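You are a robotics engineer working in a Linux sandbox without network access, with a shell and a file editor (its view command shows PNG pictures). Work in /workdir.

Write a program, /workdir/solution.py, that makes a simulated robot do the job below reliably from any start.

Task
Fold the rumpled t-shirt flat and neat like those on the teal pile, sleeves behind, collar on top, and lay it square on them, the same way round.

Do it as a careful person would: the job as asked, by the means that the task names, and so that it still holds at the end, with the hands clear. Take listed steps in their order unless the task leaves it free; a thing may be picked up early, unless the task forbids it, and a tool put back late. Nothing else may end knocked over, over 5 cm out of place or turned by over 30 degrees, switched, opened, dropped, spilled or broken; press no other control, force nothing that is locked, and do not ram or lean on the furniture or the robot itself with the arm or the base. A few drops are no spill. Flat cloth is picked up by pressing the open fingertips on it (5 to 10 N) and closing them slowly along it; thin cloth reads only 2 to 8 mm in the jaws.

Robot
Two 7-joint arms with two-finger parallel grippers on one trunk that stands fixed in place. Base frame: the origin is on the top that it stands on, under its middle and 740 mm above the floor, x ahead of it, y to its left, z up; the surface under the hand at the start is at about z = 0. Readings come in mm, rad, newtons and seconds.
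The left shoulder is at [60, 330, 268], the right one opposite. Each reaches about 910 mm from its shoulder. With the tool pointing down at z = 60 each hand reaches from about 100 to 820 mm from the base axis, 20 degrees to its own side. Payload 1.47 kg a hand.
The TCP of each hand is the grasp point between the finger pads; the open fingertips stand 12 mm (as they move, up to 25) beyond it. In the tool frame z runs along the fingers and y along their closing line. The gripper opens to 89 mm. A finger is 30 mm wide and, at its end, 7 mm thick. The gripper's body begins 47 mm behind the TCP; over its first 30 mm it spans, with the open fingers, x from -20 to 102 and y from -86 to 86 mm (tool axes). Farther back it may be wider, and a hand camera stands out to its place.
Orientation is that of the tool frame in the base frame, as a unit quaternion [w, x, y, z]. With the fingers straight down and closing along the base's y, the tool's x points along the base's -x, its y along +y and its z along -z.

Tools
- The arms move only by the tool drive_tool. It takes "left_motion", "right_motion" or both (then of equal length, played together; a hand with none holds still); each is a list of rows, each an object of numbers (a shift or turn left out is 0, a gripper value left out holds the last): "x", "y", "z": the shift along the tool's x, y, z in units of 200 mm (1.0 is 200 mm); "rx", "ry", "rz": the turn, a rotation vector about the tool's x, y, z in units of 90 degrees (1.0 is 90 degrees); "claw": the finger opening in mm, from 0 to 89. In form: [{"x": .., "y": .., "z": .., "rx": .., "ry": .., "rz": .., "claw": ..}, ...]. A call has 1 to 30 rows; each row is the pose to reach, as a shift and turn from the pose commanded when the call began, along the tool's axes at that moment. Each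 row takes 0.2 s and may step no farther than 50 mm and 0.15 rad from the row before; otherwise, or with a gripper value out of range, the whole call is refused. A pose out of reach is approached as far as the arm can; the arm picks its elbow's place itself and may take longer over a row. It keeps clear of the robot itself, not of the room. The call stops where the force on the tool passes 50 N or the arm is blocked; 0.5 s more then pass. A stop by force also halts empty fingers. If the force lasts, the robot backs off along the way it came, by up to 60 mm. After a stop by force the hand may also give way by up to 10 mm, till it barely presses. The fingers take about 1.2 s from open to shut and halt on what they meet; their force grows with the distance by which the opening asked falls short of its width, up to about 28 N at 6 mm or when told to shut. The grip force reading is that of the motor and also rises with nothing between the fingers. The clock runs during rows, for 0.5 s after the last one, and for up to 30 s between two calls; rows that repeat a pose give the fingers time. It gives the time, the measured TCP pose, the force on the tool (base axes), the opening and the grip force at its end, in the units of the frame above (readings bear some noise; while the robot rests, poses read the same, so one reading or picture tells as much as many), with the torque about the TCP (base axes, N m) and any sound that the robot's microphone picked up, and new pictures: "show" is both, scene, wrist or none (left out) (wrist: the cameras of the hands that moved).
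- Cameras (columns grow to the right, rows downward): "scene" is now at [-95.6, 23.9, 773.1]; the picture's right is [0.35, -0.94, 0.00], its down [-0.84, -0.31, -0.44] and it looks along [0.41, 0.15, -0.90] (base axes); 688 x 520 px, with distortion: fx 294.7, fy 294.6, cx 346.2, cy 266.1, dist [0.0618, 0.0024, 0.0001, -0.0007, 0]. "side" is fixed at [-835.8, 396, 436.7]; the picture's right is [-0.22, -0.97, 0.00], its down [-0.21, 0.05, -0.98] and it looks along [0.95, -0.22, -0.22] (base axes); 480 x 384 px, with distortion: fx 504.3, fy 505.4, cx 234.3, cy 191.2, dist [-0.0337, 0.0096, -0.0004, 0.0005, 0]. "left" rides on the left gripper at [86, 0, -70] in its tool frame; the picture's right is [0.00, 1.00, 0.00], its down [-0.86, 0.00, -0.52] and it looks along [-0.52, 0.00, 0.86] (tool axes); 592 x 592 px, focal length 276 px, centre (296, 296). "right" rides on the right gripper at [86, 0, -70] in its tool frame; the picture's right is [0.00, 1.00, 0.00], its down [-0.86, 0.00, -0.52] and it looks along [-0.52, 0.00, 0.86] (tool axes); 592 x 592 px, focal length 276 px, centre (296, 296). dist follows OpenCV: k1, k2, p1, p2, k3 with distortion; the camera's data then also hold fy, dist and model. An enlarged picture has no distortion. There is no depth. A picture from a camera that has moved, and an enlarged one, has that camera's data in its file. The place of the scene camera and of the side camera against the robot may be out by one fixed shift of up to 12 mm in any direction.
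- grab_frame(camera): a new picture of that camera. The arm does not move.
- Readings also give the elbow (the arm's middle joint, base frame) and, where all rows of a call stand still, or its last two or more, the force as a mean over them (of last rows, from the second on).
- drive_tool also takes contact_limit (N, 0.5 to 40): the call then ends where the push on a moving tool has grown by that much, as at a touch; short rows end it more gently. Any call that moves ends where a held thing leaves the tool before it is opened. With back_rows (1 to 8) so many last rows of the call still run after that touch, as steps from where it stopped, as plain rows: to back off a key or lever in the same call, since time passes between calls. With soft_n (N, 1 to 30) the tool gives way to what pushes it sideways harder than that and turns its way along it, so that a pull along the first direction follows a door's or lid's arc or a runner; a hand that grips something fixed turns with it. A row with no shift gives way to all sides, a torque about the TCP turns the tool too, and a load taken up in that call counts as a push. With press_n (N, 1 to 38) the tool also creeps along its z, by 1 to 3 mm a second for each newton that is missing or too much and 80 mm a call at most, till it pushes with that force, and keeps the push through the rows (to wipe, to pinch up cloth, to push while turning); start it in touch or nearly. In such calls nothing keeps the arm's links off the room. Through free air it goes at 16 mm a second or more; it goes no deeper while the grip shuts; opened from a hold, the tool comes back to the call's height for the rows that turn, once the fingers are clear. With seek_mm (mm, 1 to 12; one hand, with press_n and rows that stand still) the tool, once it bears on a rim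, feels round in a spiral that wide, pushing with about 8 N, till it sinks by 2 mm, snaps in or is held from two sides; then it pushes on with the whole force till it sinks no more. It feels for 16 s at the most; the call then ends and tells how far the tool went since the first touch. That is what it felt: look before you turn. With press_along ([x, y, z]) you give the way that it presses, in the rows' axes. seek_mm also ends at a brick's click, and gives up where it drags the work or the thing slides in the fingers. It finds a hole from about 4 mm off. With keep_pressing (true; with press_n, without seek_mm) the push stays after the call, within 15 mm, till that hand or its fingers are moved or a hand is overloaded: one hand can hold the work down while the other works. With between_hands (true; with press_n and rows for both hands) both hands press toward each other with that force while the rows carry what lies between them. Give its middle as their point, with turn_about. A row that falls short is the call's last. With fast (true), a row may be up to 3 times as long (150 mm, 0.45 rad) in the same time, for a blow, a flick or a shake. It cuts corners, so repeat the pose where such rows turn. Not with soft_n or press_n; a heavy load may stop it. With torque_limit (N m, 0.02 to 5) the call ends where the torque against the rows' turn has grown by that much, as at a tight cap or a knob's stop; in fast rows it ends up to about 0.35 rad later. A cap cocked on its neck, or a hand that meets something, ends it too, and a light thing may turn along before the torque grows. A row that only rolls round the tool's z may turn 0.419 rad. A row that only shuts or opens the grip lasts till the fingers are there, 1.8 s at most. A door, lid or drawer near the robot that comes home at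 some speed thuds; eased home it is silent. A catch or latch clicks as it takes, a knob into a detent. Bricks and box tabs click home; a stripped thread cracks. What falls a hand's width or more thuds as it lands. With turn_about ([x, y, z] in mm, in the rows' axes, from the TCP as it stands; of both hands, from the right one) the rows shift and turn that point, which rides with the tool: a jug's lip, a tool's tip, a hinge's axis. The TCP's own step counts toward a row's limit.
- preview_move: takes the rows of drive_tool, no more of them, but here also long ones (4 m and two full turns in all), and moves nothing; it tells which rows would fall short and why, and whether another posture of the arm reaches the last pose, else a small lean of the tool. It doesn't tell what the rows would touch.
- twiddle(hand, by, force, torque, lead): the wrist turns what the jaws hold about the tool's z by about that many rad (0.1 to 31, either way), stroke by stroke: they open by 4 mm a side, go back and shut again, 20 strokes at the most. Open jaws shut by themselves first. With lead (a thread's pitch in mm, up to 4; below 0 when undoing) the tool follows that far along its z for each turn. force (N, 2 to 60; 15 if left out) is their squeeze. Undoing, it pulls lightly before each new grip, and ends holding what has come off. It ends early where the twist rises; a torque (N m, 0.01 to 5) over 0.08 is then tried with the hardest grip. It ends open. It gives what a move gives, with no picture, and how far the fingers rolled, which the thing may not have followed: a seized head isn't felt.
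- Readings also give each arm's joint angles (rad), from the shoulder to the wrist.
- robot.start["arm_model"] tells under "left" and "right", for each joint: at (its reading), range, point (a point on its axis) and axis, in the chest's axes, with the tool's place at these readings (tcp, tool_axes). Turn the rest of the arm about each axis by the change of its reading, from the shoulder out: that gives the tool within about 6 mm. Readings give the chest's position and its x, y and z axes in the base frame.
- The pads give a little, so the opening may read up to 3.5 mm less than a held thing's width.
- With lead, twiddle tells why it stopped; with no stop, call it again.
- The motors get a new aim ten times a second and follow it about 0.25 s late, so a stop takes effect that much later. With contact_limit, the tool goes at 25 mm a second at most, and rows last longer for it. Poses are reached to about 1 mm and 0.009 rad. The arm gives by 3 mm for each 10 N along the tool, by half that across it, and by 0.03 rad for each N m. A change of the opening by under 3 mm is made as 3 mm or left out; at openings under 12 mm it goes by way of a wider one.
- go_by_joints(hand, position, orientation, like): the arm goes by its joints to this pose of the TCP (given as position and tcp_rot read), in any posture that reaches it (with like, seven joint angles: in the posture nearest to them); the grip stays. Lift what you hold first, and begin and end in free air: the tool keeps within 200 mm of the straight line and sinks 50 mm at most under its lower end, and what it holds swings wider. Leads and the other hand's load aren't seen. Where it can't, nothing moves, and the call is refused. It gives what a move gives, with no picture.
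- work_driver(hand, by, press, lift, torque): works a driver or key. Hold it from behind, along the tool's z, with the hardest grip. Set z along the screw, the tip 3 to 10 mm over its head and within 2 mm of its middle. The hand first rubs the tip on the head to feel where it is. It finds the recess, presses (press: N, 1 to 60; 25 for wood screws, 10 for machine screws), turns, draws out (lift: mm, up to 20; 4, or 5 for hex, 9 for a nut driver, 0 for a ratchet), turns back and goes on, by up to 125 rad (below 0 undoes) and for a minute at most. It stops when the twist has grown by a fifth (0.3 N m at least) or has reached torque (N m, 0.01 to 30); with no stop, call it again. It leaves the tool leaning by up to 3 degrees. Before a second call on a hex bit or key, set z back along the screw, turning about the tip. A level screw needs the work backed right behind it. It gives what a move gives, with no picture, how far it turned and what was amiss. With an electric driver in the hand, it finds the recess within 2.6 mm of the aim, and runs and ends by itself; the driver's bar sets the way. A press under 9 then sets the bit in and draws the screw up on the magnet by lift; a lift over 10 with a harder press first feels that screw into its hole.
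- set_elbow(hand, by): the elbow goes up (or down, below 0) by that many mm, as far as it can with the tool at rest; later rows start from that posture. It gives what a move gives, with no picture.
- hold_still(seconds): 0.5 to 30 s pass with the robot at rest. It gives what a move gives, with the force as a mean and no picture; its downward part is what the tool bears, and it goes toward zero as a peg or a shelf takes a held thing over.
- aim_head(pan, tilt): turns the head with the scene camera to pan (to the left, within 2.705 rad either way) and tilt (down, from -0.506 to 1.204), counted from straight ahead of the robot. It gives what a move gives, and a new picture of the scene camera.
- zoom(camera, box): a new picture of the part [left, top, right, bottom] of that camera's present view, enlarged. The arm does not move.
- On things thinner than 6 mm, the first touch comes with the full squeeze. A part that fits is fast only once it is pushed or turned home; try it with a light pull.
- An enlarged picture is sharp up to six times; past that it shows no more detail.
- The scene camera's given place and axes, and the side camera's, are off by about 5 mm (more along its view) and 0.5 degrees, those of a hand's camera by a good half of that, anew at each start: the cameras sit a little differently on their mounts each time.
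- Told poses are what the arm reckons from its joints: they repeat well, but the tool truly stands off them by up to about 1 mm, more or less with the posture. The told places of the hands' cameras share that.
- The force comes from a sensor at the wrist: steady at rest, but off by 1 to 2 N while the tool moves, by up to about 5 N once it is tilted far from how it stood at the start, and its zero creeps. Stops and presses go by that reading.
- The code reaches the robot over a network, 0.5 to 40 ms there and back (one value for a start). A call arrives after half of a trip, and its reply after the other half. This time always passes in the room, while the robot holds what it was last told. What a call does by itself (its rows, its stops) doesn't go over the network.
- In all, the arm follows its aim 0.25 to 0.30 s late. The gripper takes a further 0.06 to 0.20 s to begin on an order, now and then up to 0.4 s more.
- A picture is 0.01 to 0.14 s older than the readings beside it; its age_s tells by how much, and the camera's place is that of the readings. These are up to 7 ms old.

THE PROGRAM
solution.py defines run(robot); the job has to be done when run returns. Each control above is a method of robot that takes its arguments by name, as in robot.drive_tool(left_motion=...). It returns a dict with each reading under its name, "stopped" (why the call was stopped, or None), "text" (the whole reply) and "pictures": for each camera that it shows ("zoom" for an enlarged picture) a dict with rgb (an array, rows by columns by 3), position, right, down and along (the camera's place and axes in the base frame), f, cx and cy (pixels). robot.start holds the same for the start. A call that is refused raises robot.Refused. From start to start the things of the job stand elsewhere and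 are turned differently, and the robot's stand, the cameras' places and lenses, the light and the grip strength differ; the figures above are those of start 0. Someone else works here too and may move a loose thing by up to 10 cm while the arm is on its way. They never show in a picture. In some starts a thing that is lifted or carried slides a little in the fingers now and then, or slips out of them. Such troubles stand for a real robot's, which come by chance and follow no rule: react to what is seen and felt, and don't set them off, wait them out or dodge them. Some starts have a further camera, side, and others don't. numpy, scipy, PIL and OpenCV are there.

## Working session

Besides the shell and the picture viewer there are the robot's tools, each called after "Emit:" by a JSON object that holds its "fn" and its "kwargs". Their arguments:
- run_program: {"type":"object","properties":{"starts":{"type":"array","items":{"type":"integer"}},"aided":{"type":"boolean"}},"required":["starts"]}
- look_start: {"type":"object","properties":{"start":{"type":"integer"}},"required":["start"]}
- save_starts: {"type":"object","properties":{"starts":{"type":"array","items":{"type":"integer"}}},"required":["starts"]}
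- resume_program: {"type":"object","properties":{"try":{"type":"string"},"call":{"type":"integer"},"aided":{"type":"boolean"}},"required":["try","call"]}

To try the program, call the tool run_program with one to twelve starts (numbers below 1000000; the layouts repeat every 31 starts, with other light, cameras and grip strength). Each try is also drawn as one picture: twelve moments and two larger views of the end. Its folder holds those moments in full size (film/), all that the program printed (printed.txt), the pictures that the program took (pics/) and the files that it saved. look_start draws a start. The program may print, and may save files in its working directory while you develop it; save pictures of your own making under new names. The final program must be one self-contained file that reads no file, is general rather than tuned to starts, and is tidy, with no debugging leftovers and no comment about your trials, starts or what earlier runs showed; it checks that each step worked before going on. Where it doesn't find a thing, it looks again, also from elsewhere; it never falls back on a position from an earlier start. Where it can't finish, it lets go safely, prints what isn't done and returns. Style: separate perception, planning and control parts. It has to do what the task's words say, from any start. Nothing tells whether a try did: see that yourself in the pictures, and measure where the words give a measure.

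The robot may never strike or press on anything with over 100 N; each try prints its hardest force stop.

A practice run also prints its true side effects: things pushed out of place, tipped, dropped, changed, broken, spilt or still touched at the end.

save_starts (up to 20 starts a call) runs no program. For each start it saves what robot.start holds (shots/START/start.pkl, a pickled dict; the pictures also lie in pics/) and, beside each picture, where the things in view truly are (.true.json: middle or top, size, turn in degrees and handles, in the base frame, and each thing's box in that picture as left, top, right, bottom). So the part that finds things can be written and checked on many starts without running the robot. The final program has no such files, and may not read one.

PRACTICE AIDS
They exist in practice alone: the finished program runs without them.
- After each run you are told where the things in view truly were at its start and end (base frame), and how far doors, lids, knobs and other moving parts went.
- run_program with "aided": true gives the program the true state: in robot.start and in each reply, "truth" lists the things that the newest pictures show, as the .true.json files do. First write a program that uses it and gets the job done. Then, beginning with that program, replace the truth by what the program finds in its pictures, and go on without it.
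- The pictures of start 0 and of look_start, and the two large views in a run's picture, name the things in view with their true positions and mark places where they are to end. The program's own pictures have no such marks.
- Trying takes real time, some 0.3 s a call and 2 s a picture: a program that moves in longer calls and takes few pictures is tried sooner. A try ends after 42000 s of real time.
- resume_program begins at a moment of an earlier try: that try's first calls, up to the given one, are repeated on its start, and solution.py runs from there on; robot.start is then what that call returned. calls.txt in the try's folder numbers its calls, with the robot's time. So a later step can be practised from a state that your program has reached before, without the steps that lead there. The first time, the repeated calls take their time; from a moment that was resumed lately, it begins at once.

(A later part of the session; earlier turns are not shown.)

View /workdir/view/a.png

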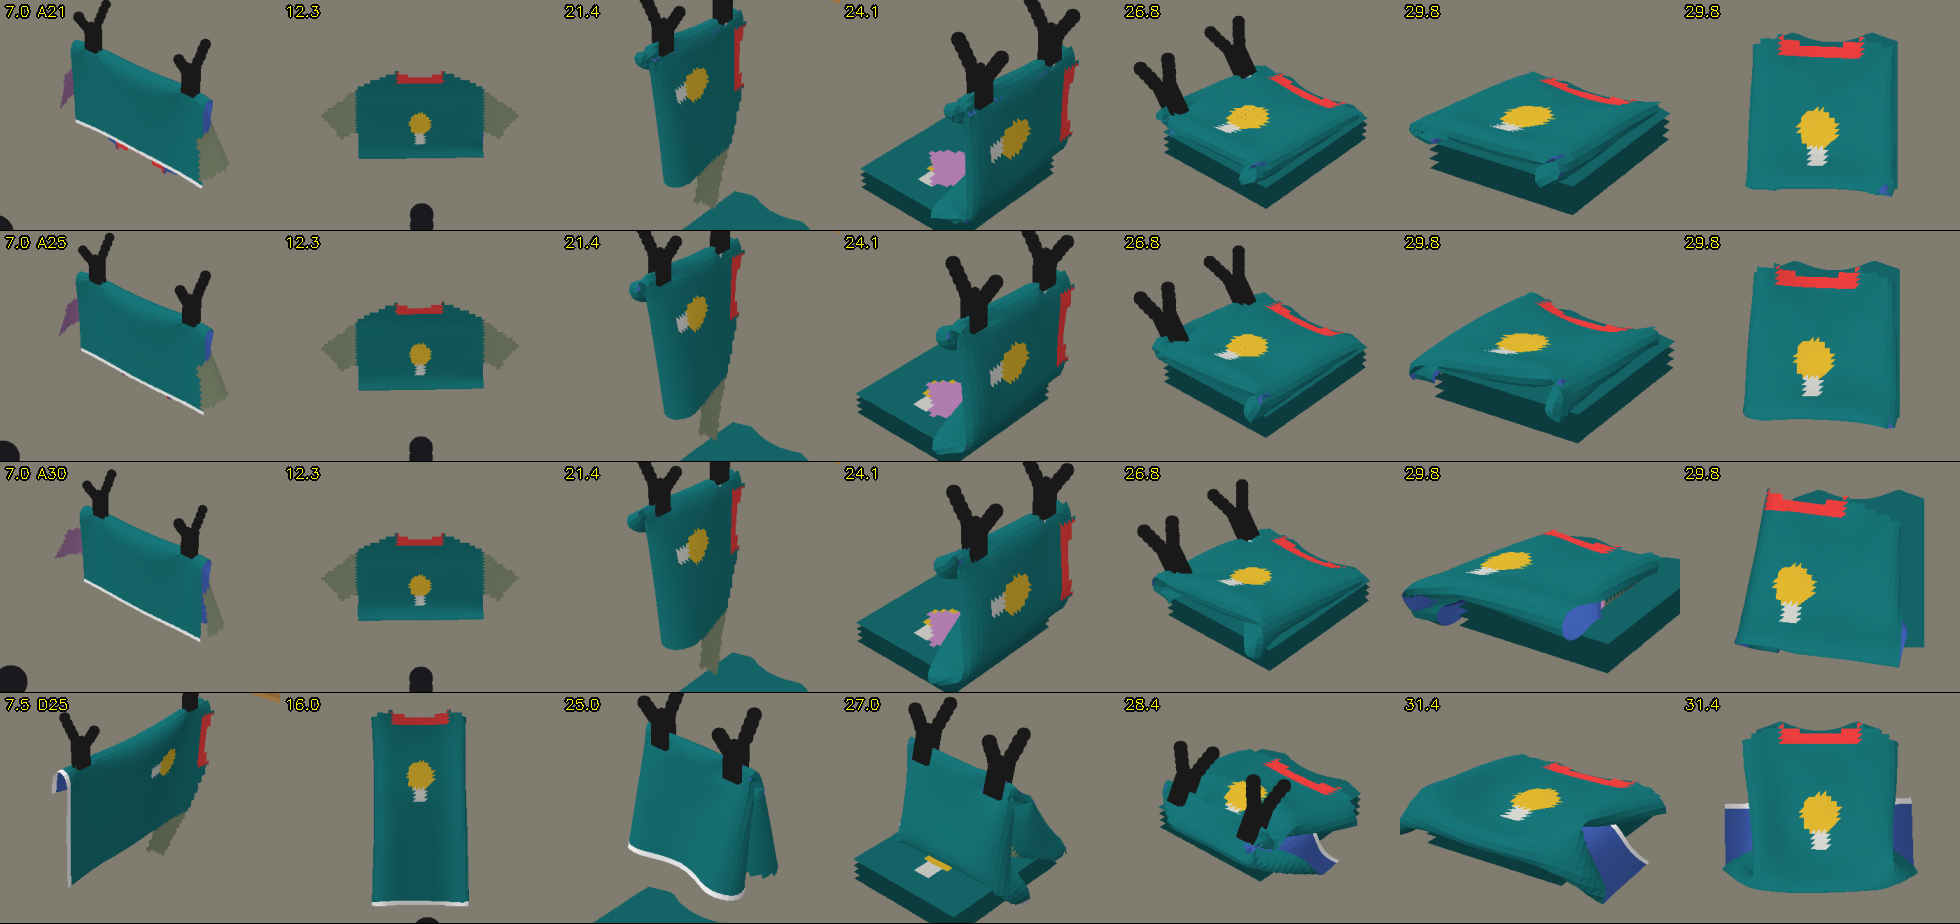

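```bash
cd /workdir; ls; wc -l src/*.py dev/*.py sim/*.py; cat build.sh
```

```text
build.sh
cmd
dev
exp
old
pics
runs
shots
sim
solution.py
src
start0
tools
view
    79 src/a_head.py
   261 src/b_sight.py
   362 src/c_arms.py
   195 src/d_errands.py
   287 src/e_control.py
    15 dev/an1.py
     5 dev/an2.py
    24 dev/an3.py
    50 dev/arm.py
     7 dev/cover.py
    35 dev/feas.py
    18 dev/feas2.py
    24 dev/looks.py
   104 dev/overlay.py
    25 dev/plan1.py
    18 dev/runmock.py
    31 dev/whyfail.py
    54 dev/x10.py
   168 sim/cloth.py
    72 sim/ctl.py
    16 sim/d1.py
    36 sim/ideal.py
   165 sim/jit.py
   266 sim/mock.py
    11 sim/p0.py
    13 sim/s1.py
    10 sim/s2.py
    16 sim/s3.py
    15 sim/s4.py
     9 sim/t0.py
  2391 total
#!/bin/bash
# build.sh out [overlay files...]
out=$1; shift; cd /workdir; cat src/*.py "$@" > $out
```

```bash
cd /workdir; cat src/a_head.py src/b_sight.py
```

```text
"""Fold a rumpled t-shirt and lay it on the pile of folded ones.

The shirt is opened out by hanging it from its corners till its shoulders can be
pinched.  Held by them it is laid down folded in half, front up.  Both hands then
pinch it along one side's fold line and lay it on the pile in a zigzag, which tucks
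both sides and sleeves underneath.  A look after every step decides the next one.

Lengths are in mm and angles in degrees (joint angles in rad), in the base frame.
"""
import itertools
from dataclasses import dataclass, replace

import cv2
import numpy as np
from scipy import ndimage
from scipy.spatial import cKDTree
from scipy.spatial.transform import Rotation

HANDS = ("left", "right")
OTHER = {"left": "right", "right": "left"}
SIDE = {"left": 1, "right": -1}


# ======================================================================= geometry

def vec(*values):
    return np.array(values, float)


def norm(v):
    return np.linalg.norm(v, axis=-1)


def unit(v):
    v = np.asarray(v, float)
    return v / np.maximum(norm(v), 1e-9)[..., None]


def toward(heading):
    return vec(np.cos(np.radians(heading)), np.sin(np.radians(heading)))


def heading_of(v):
    v = np.asarray(v)
    return np.degrees(np.arctan2(v[..., 1], v[..., 0]))


def wrap(angle):
    return (angle + 180) % 360 - 180


def raised(points, z):
    """The same places on the table, at height z."""
    points = np.asarray(points, float)[..., :2]
    return np.concatenate([points, np.full(points.shape[:-1] + (1,), float(z))], -1)


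def rectangle(ahead, aside, step=25):
    """Points that cover the ranges ahead x aside."""
    ticks = [np.linspace(a, b, int(abs(b - a) / step) + 2) for a, b in (ahead, aside)]
    return np.array(list(itertools.product(*ticks)))


@dataclass
class Frame:
    """A place and a heading on the table; local points are (ahead, to the left)."""
    origin: np.ndarray
    heading: float

    def axes(self):
        return np.array([toward(self.heading), toward(self.heading + 90)])

    def world(self, local):
        return self.origin + np.asarray(local, float) @ self.axes()

    def local(self, points):
        return (np.asarray(points)[..., :2] - self.origin) @ self.axes().T


# ===================================================================== the garment

# A folded shirt's own frame has its origin in the middle, and the collar ahead.
PACK_LENGTH, PACK_WIDTH = 222, 186
PILE_TOP = 42
PILE_OUTLINE = [(95, 0), (98, 28), (105, 48), (95, 59), (84, 87), (-97, 82), (-108, 68), (-110, 0)]
PILE_PRINT = vec(-35, 0)

# The open shirt's frame has its origin in the middle of the collar's edge.
NECK_OUTLINE = [(0, 0), (3, 30), (11, 52), (0, 64), (-27, 140)]
NECK_TO_PRINT = 133
BODY_WIDTH, BODY_LENGTH, SLEEVE_SPAN = 325, 412, 526
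SHOULDER_SPAN = 250


# ====================================================================== perception

CELL = 2                # size of a cell in the maps of the table
MAP_CORNER = vec(-100, -900)
GRID = MAP_CORNER + CELL * np.moveaxis(np.indices((400, 900)), 0, -1)
NUDGES = np.array(list(itertools.product((0, -1, 1), (0, -1, 1), (0, -0.6, 0.6))))


def pixels(picture, points):
    """Where points of the base frame show in a picture."""
    rays = points - picture["position"]
    depth = np.maximum(rays @ picture["along"], 1)
    return np.stack([picture["f"] * (rays @ picture[axis]) / depth + picture[centre] - 0.5
                     for axis, centre in (("right", "cx"), ("down", "cy"))], -1)


def sample(layer, points):
    """The values of a map at places on the table."""
    cells = np.round((np.asarray(points) - MAP_CORNER) / CELL).astype(int)
    return layer[tuple(np.clip(cells[..., i], 0, layer.shape[i] - 1) for i in (0, 1))]


def hull_mask(points):
    """The cells within the convex hull of the points."""
    cells = np.round((points - MAP_CORNER) / CELL).astype(np.int32)[:, ::-1].copy()
    return cv2.fillConvexPoly(np.zeros(GRID.shape[:2], np.uint8), cv2.convexHull(cells), 1) > 0


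def depth_inside(mask):
    """How far each cell lies inside the mask."""
    return CELL * cv2.distanceTransform(mask.astype(np.uint8), cv2.DIST_L2, 5)


def blobs(mask, least_area):
    """The connected parts of a mask, largest first."""
    count, labels, stats, _ = cv2.connectedComponentsWithStats(mask.astype(np.uint8))
    areas = stats[:, cv2.CC_STAT_AREA]
    return [labels == i for i in sorted(range(1, count), key=lambda i: -areas[i]) if areas[i] >= least_area]


def sort_colours(rgb):
    """Masks of the cloth, the wooden top and the print on the cloth."""
    smooth = cv2.GaussianBlur(np.ascontiguousarray(rgb), (0, 0), 0.7).astype(np.float32)
    chroma = smooth / (smooth.sum(2, keepdims=True) + 12)
    r, g, b = chroma.transpose(2, 0, 1)
    teal = (np.minimum(g, 1.15 * b) - r > 0.11) & (g > 0.72 * b)
    teal = ndimage.binary_dilation(ndimage.binary_opening(teal), iterations=2, mask=g > r + 0.02)
    wood = (r - b > 0.13) & (r - g > 0.03)
    if wood.any():
        wood &= g - b < np.median((g - b)[wood]) + 0.055
    ink = np.zeros_like(teal)
    for hole in blobs(ndimage.binary_fill_holes(teal) & ~teal, 1):
        if wood[hole].mean() < 0.5:
            ink |= hole
    return teal | ink, wood & ~ink, ink & (r > g - 0.02)


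def pile_points(pile, margin):
    half = vec(PACK_LENGTH, PACK_WIDTH) / 2 + margin
    return pile.world(rectangle((-half[0], half[0]), (-half[1], half[1]), 10))


class View:
    """What pictures show on a level plane, as maps; a known pile is blanked out."""

    def __init__(self, pictures, height, pile=None):
        self.cloth, self.wood, self.ink = (np.zeros(GRID.shape[:2], bool) for _ in range(3))
        for picture in pictures:
            places = pixels(picture, raised(GRID, height)).astype(np.float32)
            cloth, wood, ink = (cv2.remap(mask.astype(np.float32), places, None, cv2.INTER_LINEAR) > 0.5
                                for mask in sort_colours(picture["rgb"]))
            if pile is not None:
                eye, foot = np.array(picture["position"]), pile_points(pile, 10)
                top = eye[:2] + (foot - eye[:2]) * (eye[2] - height) / (eye[2] - PILE_TOP)
                cloth &= ~hull_mask(np.r_[foot, top])
            self.cloth |= cloth
            self.wood |= wood
            self.ink |= ink & cloth
        self.cloth &= ~self.wood

    def prints(self):
        """The middles of the prints in view."""
        return [GRID[blob].mean(0) for blob in blobs(self.ink, 900 / CELL ** 2)]

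    def bare(self, points):
        """Whether the wood shows at places that ought to be covered."""
        return len(points) > 0 and sample(self.wood, points).mean() > 0.04


class Outline:
    """The edge of cloth regions, as far as it stands against the wood."""

    def __init__(self, regions, wood):
        points, normals, bearings = [], [], []
        for region in regions:
            contour = max(cv2.findContours(region.astype(np.uint8), cv2.RETR_EXTERNAL,
                                           cv2.CHAIN_APPROX_NONE)[0], key=len)
            edge = ndimage.gaussian_filter1d(MAP_CORNER + CELL * contour[:, 0, ::-1], 1, 0, mode="wrap")
            near, far = (unit(np.roll(edge, k, 0) - np.roll(edge, -k, 0)) @ [[0, 1], [-1, 0]] for k in (3, 22))
            outward = 1 if sample(region, edge + 5 * near).mean() < 0.5 else -1
            points.append(edge + outward * near * CELL / 2)
            normals.append(outward * near)
            bearings.append(heading_of(outward * far))
        self.points, self.normals, self.bearings = map(np.concatenate, (points, normals, bearings))
        self.seen = sample(depth_inside(~wood), self.points) < 14

    def seeds(self):
        """Frames all along the edge, heading outward."""
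        return np.c_[self.points, self.bearings][::2]

    def fit(self, half_shape, seeds):
        """The frame in which a symmetric shape lies best on the edge, and its misfit."""
        corners = np.array(half_shape, float)
        sides = [(np.linspace(a, b, int(norm(b - a) / 7) + 2)[1:], unit(b - a) @ [[0, -1], [1, 0]])
                 for a, b in zip(corners, corners[1:])]
        shape = np.concatenate([np.c_[run, np.tile(normal, (len(run), 1))] for run, normal in sides])
        shape = np.r_[shape, shape * (1, -1, 1, -1)]
        spots, normals = shape[:, 0] + 1j * shape[:, 1], shape[:, 2] + 1j * shape[:, 3]
        tree = cKDTree(np.c_[self.points, 10 * self.normals])

        def misfit(poses):
            turn = np.exp(1j * np.radians(poses[..., 2:]))
            at, facing = poses[..., :1] + 1j * poses[..., 1:2] + turn * spots, 10 * turn * normals
            apart = tree.query(np.stack([at.real, at.imag, facing.real, facing.imag], -1),
                               distance_upper_bound=20)[0]
            return np.minimum(apart, 20).mean(-1)

        poses = seeds[np.argsort(misfit(seeds))[:10]]
        for step in (6, 6, 4, 4, 2, 2, 1, 1, 0.5):
            tries = poses[:, None] + step * NUDGES
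            poses = tries[np.arange(len(poses)), misfit(tries).argmin(1)]
        best = poses[misfit(poses).argmin()]
        return Frame(best[:2], wrap(best[2])), misfit(best)

    def nearest(self, place):
        return self.points[norm(self.points - place).argmin()]


def find_table(view):
    """The cells of the wooden top."""
    wood = ndimage.binary_opening(view.wood, iterations=4)
    parts = blobs(wood | ndimage.binary_dilation(view.cloth, iterations=4), 1)
    return hull_mask(GRID[parts[0] & wood]) if parts and (parts[0] & wood).any() else None


def find_pile(pictures, height=PILE_TOP - 5):
    """The frame of the pile's top shirt, told by its print and its outline, or None."""
    view = View(pictures, height)
    regions, found = blobs(view.cloth, 8000 / CELL ** 2), []
    for middle in view.prints() if regions else []:
        seeds = np.array([(*(middle - PILE_PRINT[0] * toward(h)), h) for h in range(0, 360, 6)])
        frame, misfit = Outline(regions, view.wood).fit(PILE_OUTLINE, seeds)
        if misfit < 11 and norm(frame.local(middle) - PILE_PRINT) < 20:
            found.append((misfit, frame))
    return min(found, key=lambda f: f[0])[1] if found else None


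class Shirt:
    """The loose shirt as it lies on the table."""

    def __init__(self, view, region):
        self.view, self.region, self.cells = view, region, GRID[region]
        self.outline = Outline([region], view.wood)
        self.middle = (self.cells.min(0) + self.cells.max(0)) / 2
        self.core = GRID[depth_inside(region) > 20]

    @classmethod
    def find(cls, pictures, table, pile):
        view = View(pictures, 4, pile)
        regions = [r for r in blobs(view.cloth, 4000 / CELL ** 2) if table[r].mean() > 0.3]
        return cls(view, regions[0]) if regions else None

    def inward(self, point, depth):
        """A place so far inside the edge point, and the heading in which that sticks out."""
        out = unit(point - self.cells[norm(self.cells - point) < 45].mean(0))
        return point - depth * out, heading_of(out)

    def tips(self):
        """The parts that stick out, the most pointed first."""
        edge = self.outline.points[self.outline.seen]
        bulk = cKDTree(self.cells[::4]).query_ball_point(edge, 45, return_length=True)
        scores, tips = bulk * 4 * CELL ** 2 / 20 - norm(edge - self.cells.mean(0)), []
        for point in edge[np.argsort(scores)]:
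            if all(norm(point - other) > 70 for other in tips):
                tips.append(point)
        return tips[:6]

    def ends(self):
        """The two places on the edge that lie farthest apart."""
        edge = self.outline.points[::2]
        apart = norm(edge[:, None] - edge)
        return edge[list(np.unravel_index(apart.argmax(), apart.shape))]

    def neck(self):
        """The frame at the collar, and its misfit."""
        return self.outline.fit(NECK_OUTLINE, self.outline.seeds())

    def shoulders(self, neck):
        """Where to pinch the shoulders: to the left of the collar, and to the right."""
        ahead = np.interp(SHOULDER_SPAN / 2, *np.array(NECK_OUTLINE).T[::-1])
        edges = [self.outline.nearest(neck.world((ahead, side * SHOULDER_SPAN / 2))) for side in (1, -1)]
        return np.array(edges) - 14 * toward(neck.heading)

    def front_up(self, neck, within=50):
        return any(norm(neck.local(middle) + (NECK_TO_PRINT, 0)) < within for middle in self.view.prints())

    def hem(self):
        """Where to pinch the two corners of the hem, and the misfit of its shape."""
        fits = [(*self.outline.fit([(0, 0), (0, half), (-70, half)], self.outline.seeds()), half)
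                for half in BODY_WIDTH / 2 * vec(0.86, 0.93, 1)]
        frame, misfit, half = min(fits, key=lambda f: f[1])
        edge, places = frame.local(self.outline.points), []
        for side in (1, -1):
            off = norm(edge - (0, side * half))
            near = edge[off < max(45, off.min() + 1)]
            places.append(frame.world(near[(near @ (1, side)).argmax()] - (15, side * 21)))
        return np.array(places), misfit

    def halved(self, neck):
        """The frame of the pack if the shirt lies front up and neatly halved, else None."""
        edge = neck.local(self.outline.points)
        fold = edge[(np.abs(edge[:, 1]) < 130) & (edge[:, 0] < -100)]
        if not self.front_up(neck, 20) or len(fold) < 50:
            return None
        slope, back = np.polyfit(fold[:, 1], fold[:, 0], 1)
        length = NECK_OUTLINE[2][0] - back
        rough = np.percentile(np.abs(fold[:, 0] - back - slope * fold[:, 1]), 95)
        if abs(length - PACK_LENGTH) > 16 or abs(slope) > 0.09 or rough > 9:
            return None
        return Frame(neck.world((back + length / 2, 0)), neck.heading)


def stack_faults(pictures, pile):
    """What is wrong with the shirt that lies on the pile, in words."""
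    view = View(pictures, PILE_TOP + 10)
    regions = [r for r in blobs(view.cloth, 8000 / CELL ** 2) if sample(r, pile.origin)]
    if not regions:
        return ["it is not to be seen"]
    faults = []
    if (np.abs(pile.local(GRID[regions[0]])).max(0) > vec(PACK_LENGTH, PACK_WIDTH) / 2 + 18).any():
        faults.append("it sticks out over the pile")
    if not any(norm(pile.local(middle) - PILE_PRINT) < 20 for middle in view.prints()):
        faults.append("its front is not on top in the middle")
    return faults
```

```bash
cd /workdir; cat src/c_arms.py
```

```text
# ================================================================ planning: the arms

FINGERTIP = 25          # from the TCP to the tips of the shut fingers
ROOM_X = (-180, 625)    # the arms keep between these, clear of the walls
SAFE_GAP = 20           # least clearance of a planned move
MOST_SAG = 60           # of an elbow, before it is raised again
TRIES_PER_ROUTE = 5
ROLLS = np.arange(-60, 61, 15)
PITCHES = vec(-42, -24, -12, 0, 12, 24, 42)
LEANS = np.array(list(itertools.product(ROLLS, PITCHES)), float)

# The mast of the head and its foot, as balls.
MAST = np.array([(-150 * f, 0, 780 * f) for f in np.linspace(0, 0.9, 14)]
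                + [(x, 0, 70) for x in (30, 55, 80)])
MAST_RADIUS = 27

# The balls that stand for an arm, from its column to its fingertips.
HAND_BALLS = np.array([(0, 0, -247, 40), (0, 0, -200, 40), (0, 0, -155, 40), (0, 0, -110, 42),
                       (0, 25, -75, 28), (0, -25, -75, 28), (86, 0, -85, 24), (55, 0, -110, 18),
                       (-45, 0, -120, 22), (0, 30, -28, 20), (0, -30, -28, 20), (0, 0, 5, 16)], float)
RADII = np.r_[[60] * 4, [50] * 2, [52] * 4, [48] * 2, [45] * 5, [40] * 2, HAND_BALLS[:, 3]]
TRUNK, LIMB, HAND = slice(0, 8), slice(6, None), slice(17, None)


def tool_axes(heading, roll, pitch, flip):
    """Tool orientations whose fingers close across the heading.

    Roll swings the fingertips to the left of the heading, pitch swings them against
    it; the camera lies along the heading, or opposite if flipped.
    """
    angles = np.stack(np.broadcast_arrays(heading, roll, pitch), -1)
    down = np.diag([-1.0, 1, -1] if flip else [1.0, -1, -1])
    return Rotation.from_euler("ZXY", angles, degrees=True).as_matrix() @ down


class Arm:
    """Kinematics and shape of one arm; every method takes a batch of postures."""

    def __init__(self, start, hand):
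        model, chest = start["arm_model"][hand], np.array(start["chest position"], float)
        self.zero, self.limits = np.array(model["at"]), np.array(model["range"])
        self.points, self.axes = np.array(model["point"]) + chest, unit(model["axis"])
        self.tcp = np.array(model["tcp"]) + chest
        self.tool = Rotation.from_matrix(np.array(model["tool_axes"]).T).as_matrix()
        self.skews = [np.cross(np.eye(3), axis) for axis in self.axes]
        self.shoulder = self.points[0]
        self.to_elbow = np.sign(self.axes[4] @ (self.points[3] - self.points[4]))
        self.roll_sense = -np.sign(self.axes[6] @ self.tool[:, 2])

    def forward(self, q):
        """TCP, tool axes, and the point and axis of each joint."""
        turn, shift = np.broadcast_to(np.eye(3), (len(q), 3, 3)), np.zeros((len(q), 3))
        points, axes = [], []
        for i, skew in enumerate(self.skews):
            points.append(turn @ self.points[i] + shift)
            axes.append(turn @ self.axes[i])
            angle = (q[:, i] - self.zero[i])[:, None, None]
            turn = turn @ (np.eye(3) + np.sin(angle) * skew + (1 - np.cos(angle)) * (skew @ skew))
            shift = points[-1] - turn @ self.points[i]
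        return turn @ self.tcp + shift, turn @ self.tool, np.stack(points, 1), np.stack(axes, 1)

    def solve(self, tcp, tool, q, steps, elbow_up):
        """Joint angles that reach the poses from q, and by how far they miss.

        Without elbow_up the joints take the least motion, as the robot's own do.
        """
        spare = np.broadcast_to(0.03 * elbow_up * np.eye(7)[2][:, None], (len(q), 7, 1))
        for _ in range(steps):
            at, axes, points, joints = self.forward(q)
            twist = 0.5 * np.cross(axes, tool, axis=1).sum(2)
            error = np.concatenate([(tcp - at) / 300, twist, -0.03 * q[:, 2:3]], 1)
            jacobian = np.concatenate([np.cross(joints, at[:, None] - points) / 300, joints, spare], 2)
            step = np.linalg.solve(jacobian @ jacobian.transpose(0, 2, 1) + 1e-4 * np.eye(7),
                                   jacobian @ error[..., None])[..., 0]
            step *= np.minimum(1, 0.4 / (np.abs(step).max(1, keepdims=True) + 1e-9))
            q = np.clip(q + step, self.limits[:, 0] + 0.05, self.limits[:, 1] - 0.05)
        at, axes = self.forward(q)[:2]
        return q, norm(tcp - at) + 200 * np.linalg.norm(tool - axes, axis=(1, 2))

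    def reach(self, tcp, tool, wrist=None):
        """Elbow-up postures; wrist is the camera's heading counted from the arm's own."""
        bearing = heading_of(tcp - 200 * tool[:, :, 2] - self.shoulder)
        if wrist is None:
            wrist = wrap(heading_of(tool[:, :, 0]) - bearing)
        q = np.tile(vec(0, -0.2, 0, 1.9, 0, 1.4, 0), (len(tcp), 1))
        q[:, 0] = np.radians(bearing) * np.sign(self.axes[0, 2])
        q[:, 6] = np.radians(wrist) * self.roll_sense
        return self.solve(tcp, tool, q, 14, True)

    def elbow_sag(self, q):
        """How far the elbow stands aside from its highest place."""
        points = self.forward(q[None])[2][0] - self.shoulder
        return abs(points[3] @ unit(np.cross(points[4], (0, 0, 1))))

    def straightened(self, a, b, splits=3):
        """Postures from a to b between which the tool keeps near the straight line."""
        tcp, tool = self.forward(np.array([a, (a + b) / 2, b]))[:2]
        between = (tcp[0] + tcp[2]) / 2
        if norm(tcp[1] - between) < 45 or not splits:
            return [a, b]
        q, miss = self.solve(between[None], tool[1:2], (a + b)[None] / 2, 10, True)
        if miss[0] > 3:
            return [a, b]
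        return self.straightened(a, q[0], splits - 1) + self.straightened(q[0], b, splits - 1)[1:]

    def balls(self, q):
        tcp, tool, points, axes = self.forward(q)
        shoulder, wrist, elbow = points[:, 0], points[:, 4], (points[:, 2] + points[:, 3]) / 2
        centres = ([shoulder * (1, 1, f) for f in (0.15, 0.4, 0.65, 0.9)]
                   + [shoulder + axes[:, 1] * d for d in (-35, 35)]
                   + [shoulder + (points[:, 2] - shoulder) * f for f in (0.25, 0.5, 0.75, 1)]
                   + [elbow + axes[:, 3] * d for d in (-55, 55)]
                   + [wrist + axes[:, 4] * self.to_elbow * d for d in (300, 240, 180, 120, 60)]
                   + [wrist + axes[:, 5] * d for d in (-30, 30)]
                   + [tcp + tool @ ball[:3] for ball in HAND_BALLS])
        return np.stack(centres, 1)


def own_gap(balls):
    """Clearance of an arm from the mast, its own trunk, the walls and the table."""
    mast = norm(balls[:, LIMB, None] - MAST) - RADII[LIMB, None] - MAST_RADIUS
    trunk = norm(balls[:, HAND, None] - balls[:, None, TRUNK]) - RADII[HAND, None] - RADII[TRUNK]
    walls = np.minimum(balls[..., 0] - ROOM_X[0], ROOM_X[1] - balls[..., 0]) - RADII
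    table = (balls[..., 2] - RADII)[:, 6:-3] + 10
    return np.min([mast.min((1, 2)), trunk.min((1, 2)), walls.min(1), table.min(1)], 0)


def mutual_gaps(left, right):
    """Clearance between each posture of one arm and each of the other."""
    a, b = (balls.reshape(-1, 3).astype(np.float32) for balls in (left, right))
    squares = (a * a).sum(1)[:, None] + (b * b).sum(1) - 2 * a @ b.T
    apart = np.sqrt(np.maximum(squares, 0)) - np.tile(RADII, len(right)).astype(np.float32)
    apart = apart.reshape(len(left), len(RADII), -1) - RADII[:, None].astype(np.float32)
    return apart.min(1).reshape(len(left), len(right), -1).min(2)


@dataclass
class Stop:
    """A place for the fingertips: of one hand, or of both with the left one gap ahead.

    The fingers close across the heading.  Roll and pitch are (least, best, most).
    """
    centre: np.ndarray
    heading: float
    gap: float = 0
    roll: tuple = (-60, 0, 60)
    pitch: tuple = (-45, 0, 45)

    def tip(self, hand):
        return self.centre + np.r_[toward(self.heading), 0] * SIDE[hand] * self.gap / 2


@dataclass
class Plan:
    """For each stop of a route the hands' (TCP, tool axes) on the way there.

    With them go the joint angles at both ends, and the side of each hand's camera.
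    """
    legs: list
    first: dict
    last: dict
    flips: dict


def fill_in(route, hands):
    """The route with stops added between distant ones, and where its own stops lie."""
    filled, marks = [route[0]], [0]
    for before, stop in zip(route, route[1:]):
        longest = max(norm(stop.tip(h) - before.tip(h)) for h in hands)
        parts = int(max(longest / 130, abs(stop.heading - before.heading) / 30)) + 1
        for f in np.arange(1, parts + 1) / parts:
            filled.append(Stop(*(np.add(a, np.subtract(b, a) * f)
                                 for a, b in zip(vars(before).values(), vars(stop).values()))))
        marks.append(len(filled) - 1)
    return filled, marks


def rows_between(start, goal, stride=47):
    """Poses in steps small enough for one row each, alike in number for both hands."""
    turns = {h: Rotation.from_matrix(start[h][1].T @ goal[h][1]).as_rotvec() for h in goal}
    count = max(int(max(norm(goal[h][0] - start[h][0]) / stride, norm(turns[h]) / 0.14)) + 1 for h in goal)
    return [{h: (start[h][0] + (goal[h][0] - start[h][0]) * f,
                 start[h][1] @ Rotation.from_rotvec(turns[h] * f).as_matrix()) for h in goal}
            for f in np.arange(1, count + 1) / count]


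def crowding(gap):
    """The cost of coming this near to something."""
    return np.where(gap < SAFE_GAP, 1e4, (np.maximum(60 - gap, 0) / 10) ** 2)


def cheapest_leans(costs):
    """The cheapest sequence of leans that changes gradually: (cost, choices or None)."""
    grid = (len(ROLLS), len(PITCHES)) * costs[0].ndim
    totals = [costs[0].reshape(grid)]
    for cost in costs[1:]:
        best = totals[-1]
        for axis in range(len(grid)):
            shape = [5 if a == axis else 1 for a in range(len(grid))]
            best = ndimage.grey_erosion(best, structure=-vec(4, 1, 0, 1, 4).reshape(shape),
                                        mode="constant", cval=1e5)
        totals.append(cost.reshape(grid) + best)
    if totals[-1].min() >= 1e4:
        return np.inf, None
    cells, chosen, change = np.moveaxis(np.indices(grid), 0, -1), [], 0
    for total in totals[::-1]:
        index = np.argmin(total + change)
        steps = np.abs(cells - np.unravel_index(index, grid))
        change = np.where(steps.max(-1) > 2, 1e5, (steps ** 2).sum(-1))
        chosen.append(np.unravel_index(index, costs[0].shape))
    return totals[-1].min(), chosen[::-1]


class Postures:
    """Chooses how the tools lean along a route, so that the arms reach and stay clear."""

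    def __init__(self, start):
        self.arms = {h: Arm(start, h) for h in HANDS}
        self.rest, self.aside = (
            {h: self.arms[h].reach(vec(x, y * SIDE[h], 410)[None], tool_axes(0, 0, 0, 0)[None])[0][0]
             for h in HANDS} for x, y in ((380, 400), (310, 580)))

    def options(self, hand, route, flip):
        """For each stop and each lean: its cost, pose, joint angles and balls."""
        arm = self.arms[hand]
        tips, headings = np.array([s.tip(hand) for s in route]), np.array([s.heading for s in route])
        ranges = np.array([(s.roll, s.pitch) for s in route], float)[:, None]
        allowed = ((LEANS > ranges[..., 0] - 5) & (LEANS < ranges[..., 2] + 5)).all(2)
        stop, lean = np.nonzero(allowed)
        tool = tool_axes(headings[stop], *LEANS[lean].T, flip)
        tcp = tips[stop] - FINGERTIP * tool[:, :, 2]
        wrist = headings + 180 * flip - heading_of(tips - arm.shoulder)
        q, miss = arm.reach(tcp, tool, (wrist + wrap(wrist[0]) - wrist[0])[stop])
        balls = arm.balls(q)
        off_axis = norm((balls[:, HAND][:, :2].mean(1) - arm.shoulder)[:, :2]) - 70
        awkward = np.maximum(np.c_[0.45 - q[:, 5], 0.5 - q[:, 3], q[:, 3] - 2.85], 0) @ (15, 20, 20)
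        leaning = ((LEANS[lean] - ranges[stop, 0, :, 1]) / (30, 15)) ** 2
        cost = crowding(np.minimum(own_gap(balls), off_axis)) + awkward + leaning.sum(1)
        good = (miss < 1) & (cost < 1e4)
        return [tuple(a[good & (stop == k)] for a in (lean, cost, tcp, tool, q, balls))
                for k in range(len(route))]

    @staticmethod
    def lean_costs(options, idle):
        """For each stop the cost of every choice of leans for the moving hands, or None."""
        tables = []
        for at_stop in zip(*options.values()):
            leans, costs, _, _, _, balls = zip(*at_stop)
            table = np.full((len(LEANS),) * len(leans), 1e5)
            if len(leans) == 2:
                table[np.ix_(*leans)] = costs[0][:, None] + costs[1] + crowding(mutual_gaps(*balls))
            else:
                table[leans[0]] = costs[0] + crowding(mutual_gaps(balls[0], idle)[:, 0])
            if table.min() >= 1e4:
                return None
            tables.append(table)
        return tables

    def least_gap(self, traces):
        """The least clearance while the arms pass through these postures together."""
        left, right = (self.arms[h].balls(np.array(traces[h])) for h in HANDS)
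        apart = norm(left[:, :, None] - right[:, None]) - RADII[:, None] - RADII
        return min(apart.min(), own_gap(left).min(), own_gap(right).min())

    def foresee(self, poses, joints):
        """Follow the poses as the robot would, raising an elbow wherever it has sagged.

        Gives for each pose the postures on the way (None if it is missed) and the raised elbows.
        """
        now = {h: [a[0] for a in self.arms[h].forward(joints[h][None])[:2]] for h in poses[0]}
        for goal in poses:
            traces = {h: [joints[h]] for h in HANDS}
            for row in rows_between(now, goal):
                for h in HANDS:
                    q = traces[h][-1][None]
                    if h in row:
                        q, miss = self.arms[h].solve(row[h][0][None], row[h][1][None], q, 3, False)
                        if miss[0] > 3:
                            yield None, []
                            return
                    traces[h].append(q[0])
            sagged = [h for h in goal if self.arms[h].elbow_sag(traces[h][-1]) > MOST_SAG]
            for h in HANDS:
                q = traces[h][-1][None]
                if h in sagged:
                    q = self.arms[h].solve(goal[h][0][None], goal[h][1][None], q, 10, True)[0]
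                traces[h] = traces[h][1:] + [q[0]]
            now, joints = goal, {h: traces[h][-1] for h in HANDS}
            yield traces, sagged

    def track(self, poses, joints):
        """How many of the poses are reached clear of everything, and the joint angles there."""
        for k, (traces, _) in enumerate(self.foresee(poses, joints)):
            if traces is None or self.least_gap(traces) < SAFE_GAP - 5:
                return k, joints
            joints = {h: traces[h][-1] for h in HANDS}
        return len(poses), joints

    def plan(self, route, hands, joints, flips=None):
        """A checked plan for a route, or None.

        With flips the hands go on from the given joint angles with their grip as it is.
        Without, they may start in any posture, and joints only tells of an idle arm.
        """
        route, marks = fill_in(route, hands)
        idle = self.arms[OTHER[hands[0]]].balls(joints[OTHER[hands[0]]][None])
        options = {(h, flip): self.options(h, route, flip)
                   for h in hands for flip in ([flips[h]] if flips else (0, 1))}
        options = {key: value for key, value in options.items() if all(len(o[0]) for o in value)}
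        found = []
        for keys in itertools.product(*([key for key in options if key[0] == h] for h in hands)):
            costs = self.lean_costs({key[0]: options[key] for key in keys}, idle)
            if costs:
                found.append((*cheapest_leans(costs), keys, costs))
        for _ in range(TRIES_PER_ROUTE):
            found = sorted((f for f in found if f[1]), key=lambda f: f[0])
            if not found:
                break
            _, cells, keys, costs = found[0]
            picks = [{key[0]: [a[options[key][k][0] == lean][0] for a in options[key][k][2:5]]
                      for key, lean in zip(keys, cell)} for k, cell in enumerate(cells)]
            poses = [{h: tuple(pick[h][:2]) for h in hands} for pick in picks]
            first = joints if flips else {**joints, **{h: picks[0][h][2] for h in hands}}
            reached, last = self.track(poses, first)
            if reached == len(poses):
                return Plan([poses[a + 1:b + 1] for a, b in zip([-1] + marks, marks)], first, last, dict(keys))
            for k in range(max(reached - 1, 0), reached + 1):
                for axis, lean in enumerate(cells[k]):
                    np.moveaxis(costs[k], axis, 0)[lean] += 15
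            found[0] = (*cheapest_leans(costs), keys, costs)
        return None

    def swing(self, hand, start, goal, other, need):
        """The postures by which an empty hand swings clear to the goal, or None."""
        arm = self.arms[hand]
        for way in (arm.straightened(start, goal), np.linspace(start, goal, 4)):
            trace = np.concatenate([np.linspace(a, b, 8) for a, b in zip(way, way[1:])])
            heights = arm.forward(trace)[0][:, 2]
            if (heights.min() >= min(130, heights[0] - 5, heights[-1] - 5)
                    and self.least_gap({hand: trace, OTHER[hand]: [other]}) >= need):
                return [(hand, q) for q in way[1:] if np.abs(goal - start).max() > 0.02]
        return None

    def swings(self, start, goal):
        """Swings (hand, joint angles) that take both empty hands to the goal, or None."""
        postures = [(start[h], self.rest[h], self.aside[h], goal[h]) for h in HANDS]
        need = min(SAFE_GAP - 5, self.least_gap({h: [start[h]] for h in HANDS}) - 5)
        queue, seen = [((0, 0), [])], {(0, 0)}
        for state, done in queue:
            for target, i in itertools.product((3, 1, 2), (0, 1)):
                after = state[:i] + (target,) + state[i + 1:]
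                if after not in seen:
                    way = self.swing(HANDS[i], postures[i][state[i]], postures[i][target],
                                     postures[1 - i][state[1 - i]], need)
                    if way is not None:
                        if after == (3, 3):
                            return done + way
                        seen.add(after)
                        queue.append((after, done + way))
        return None
```

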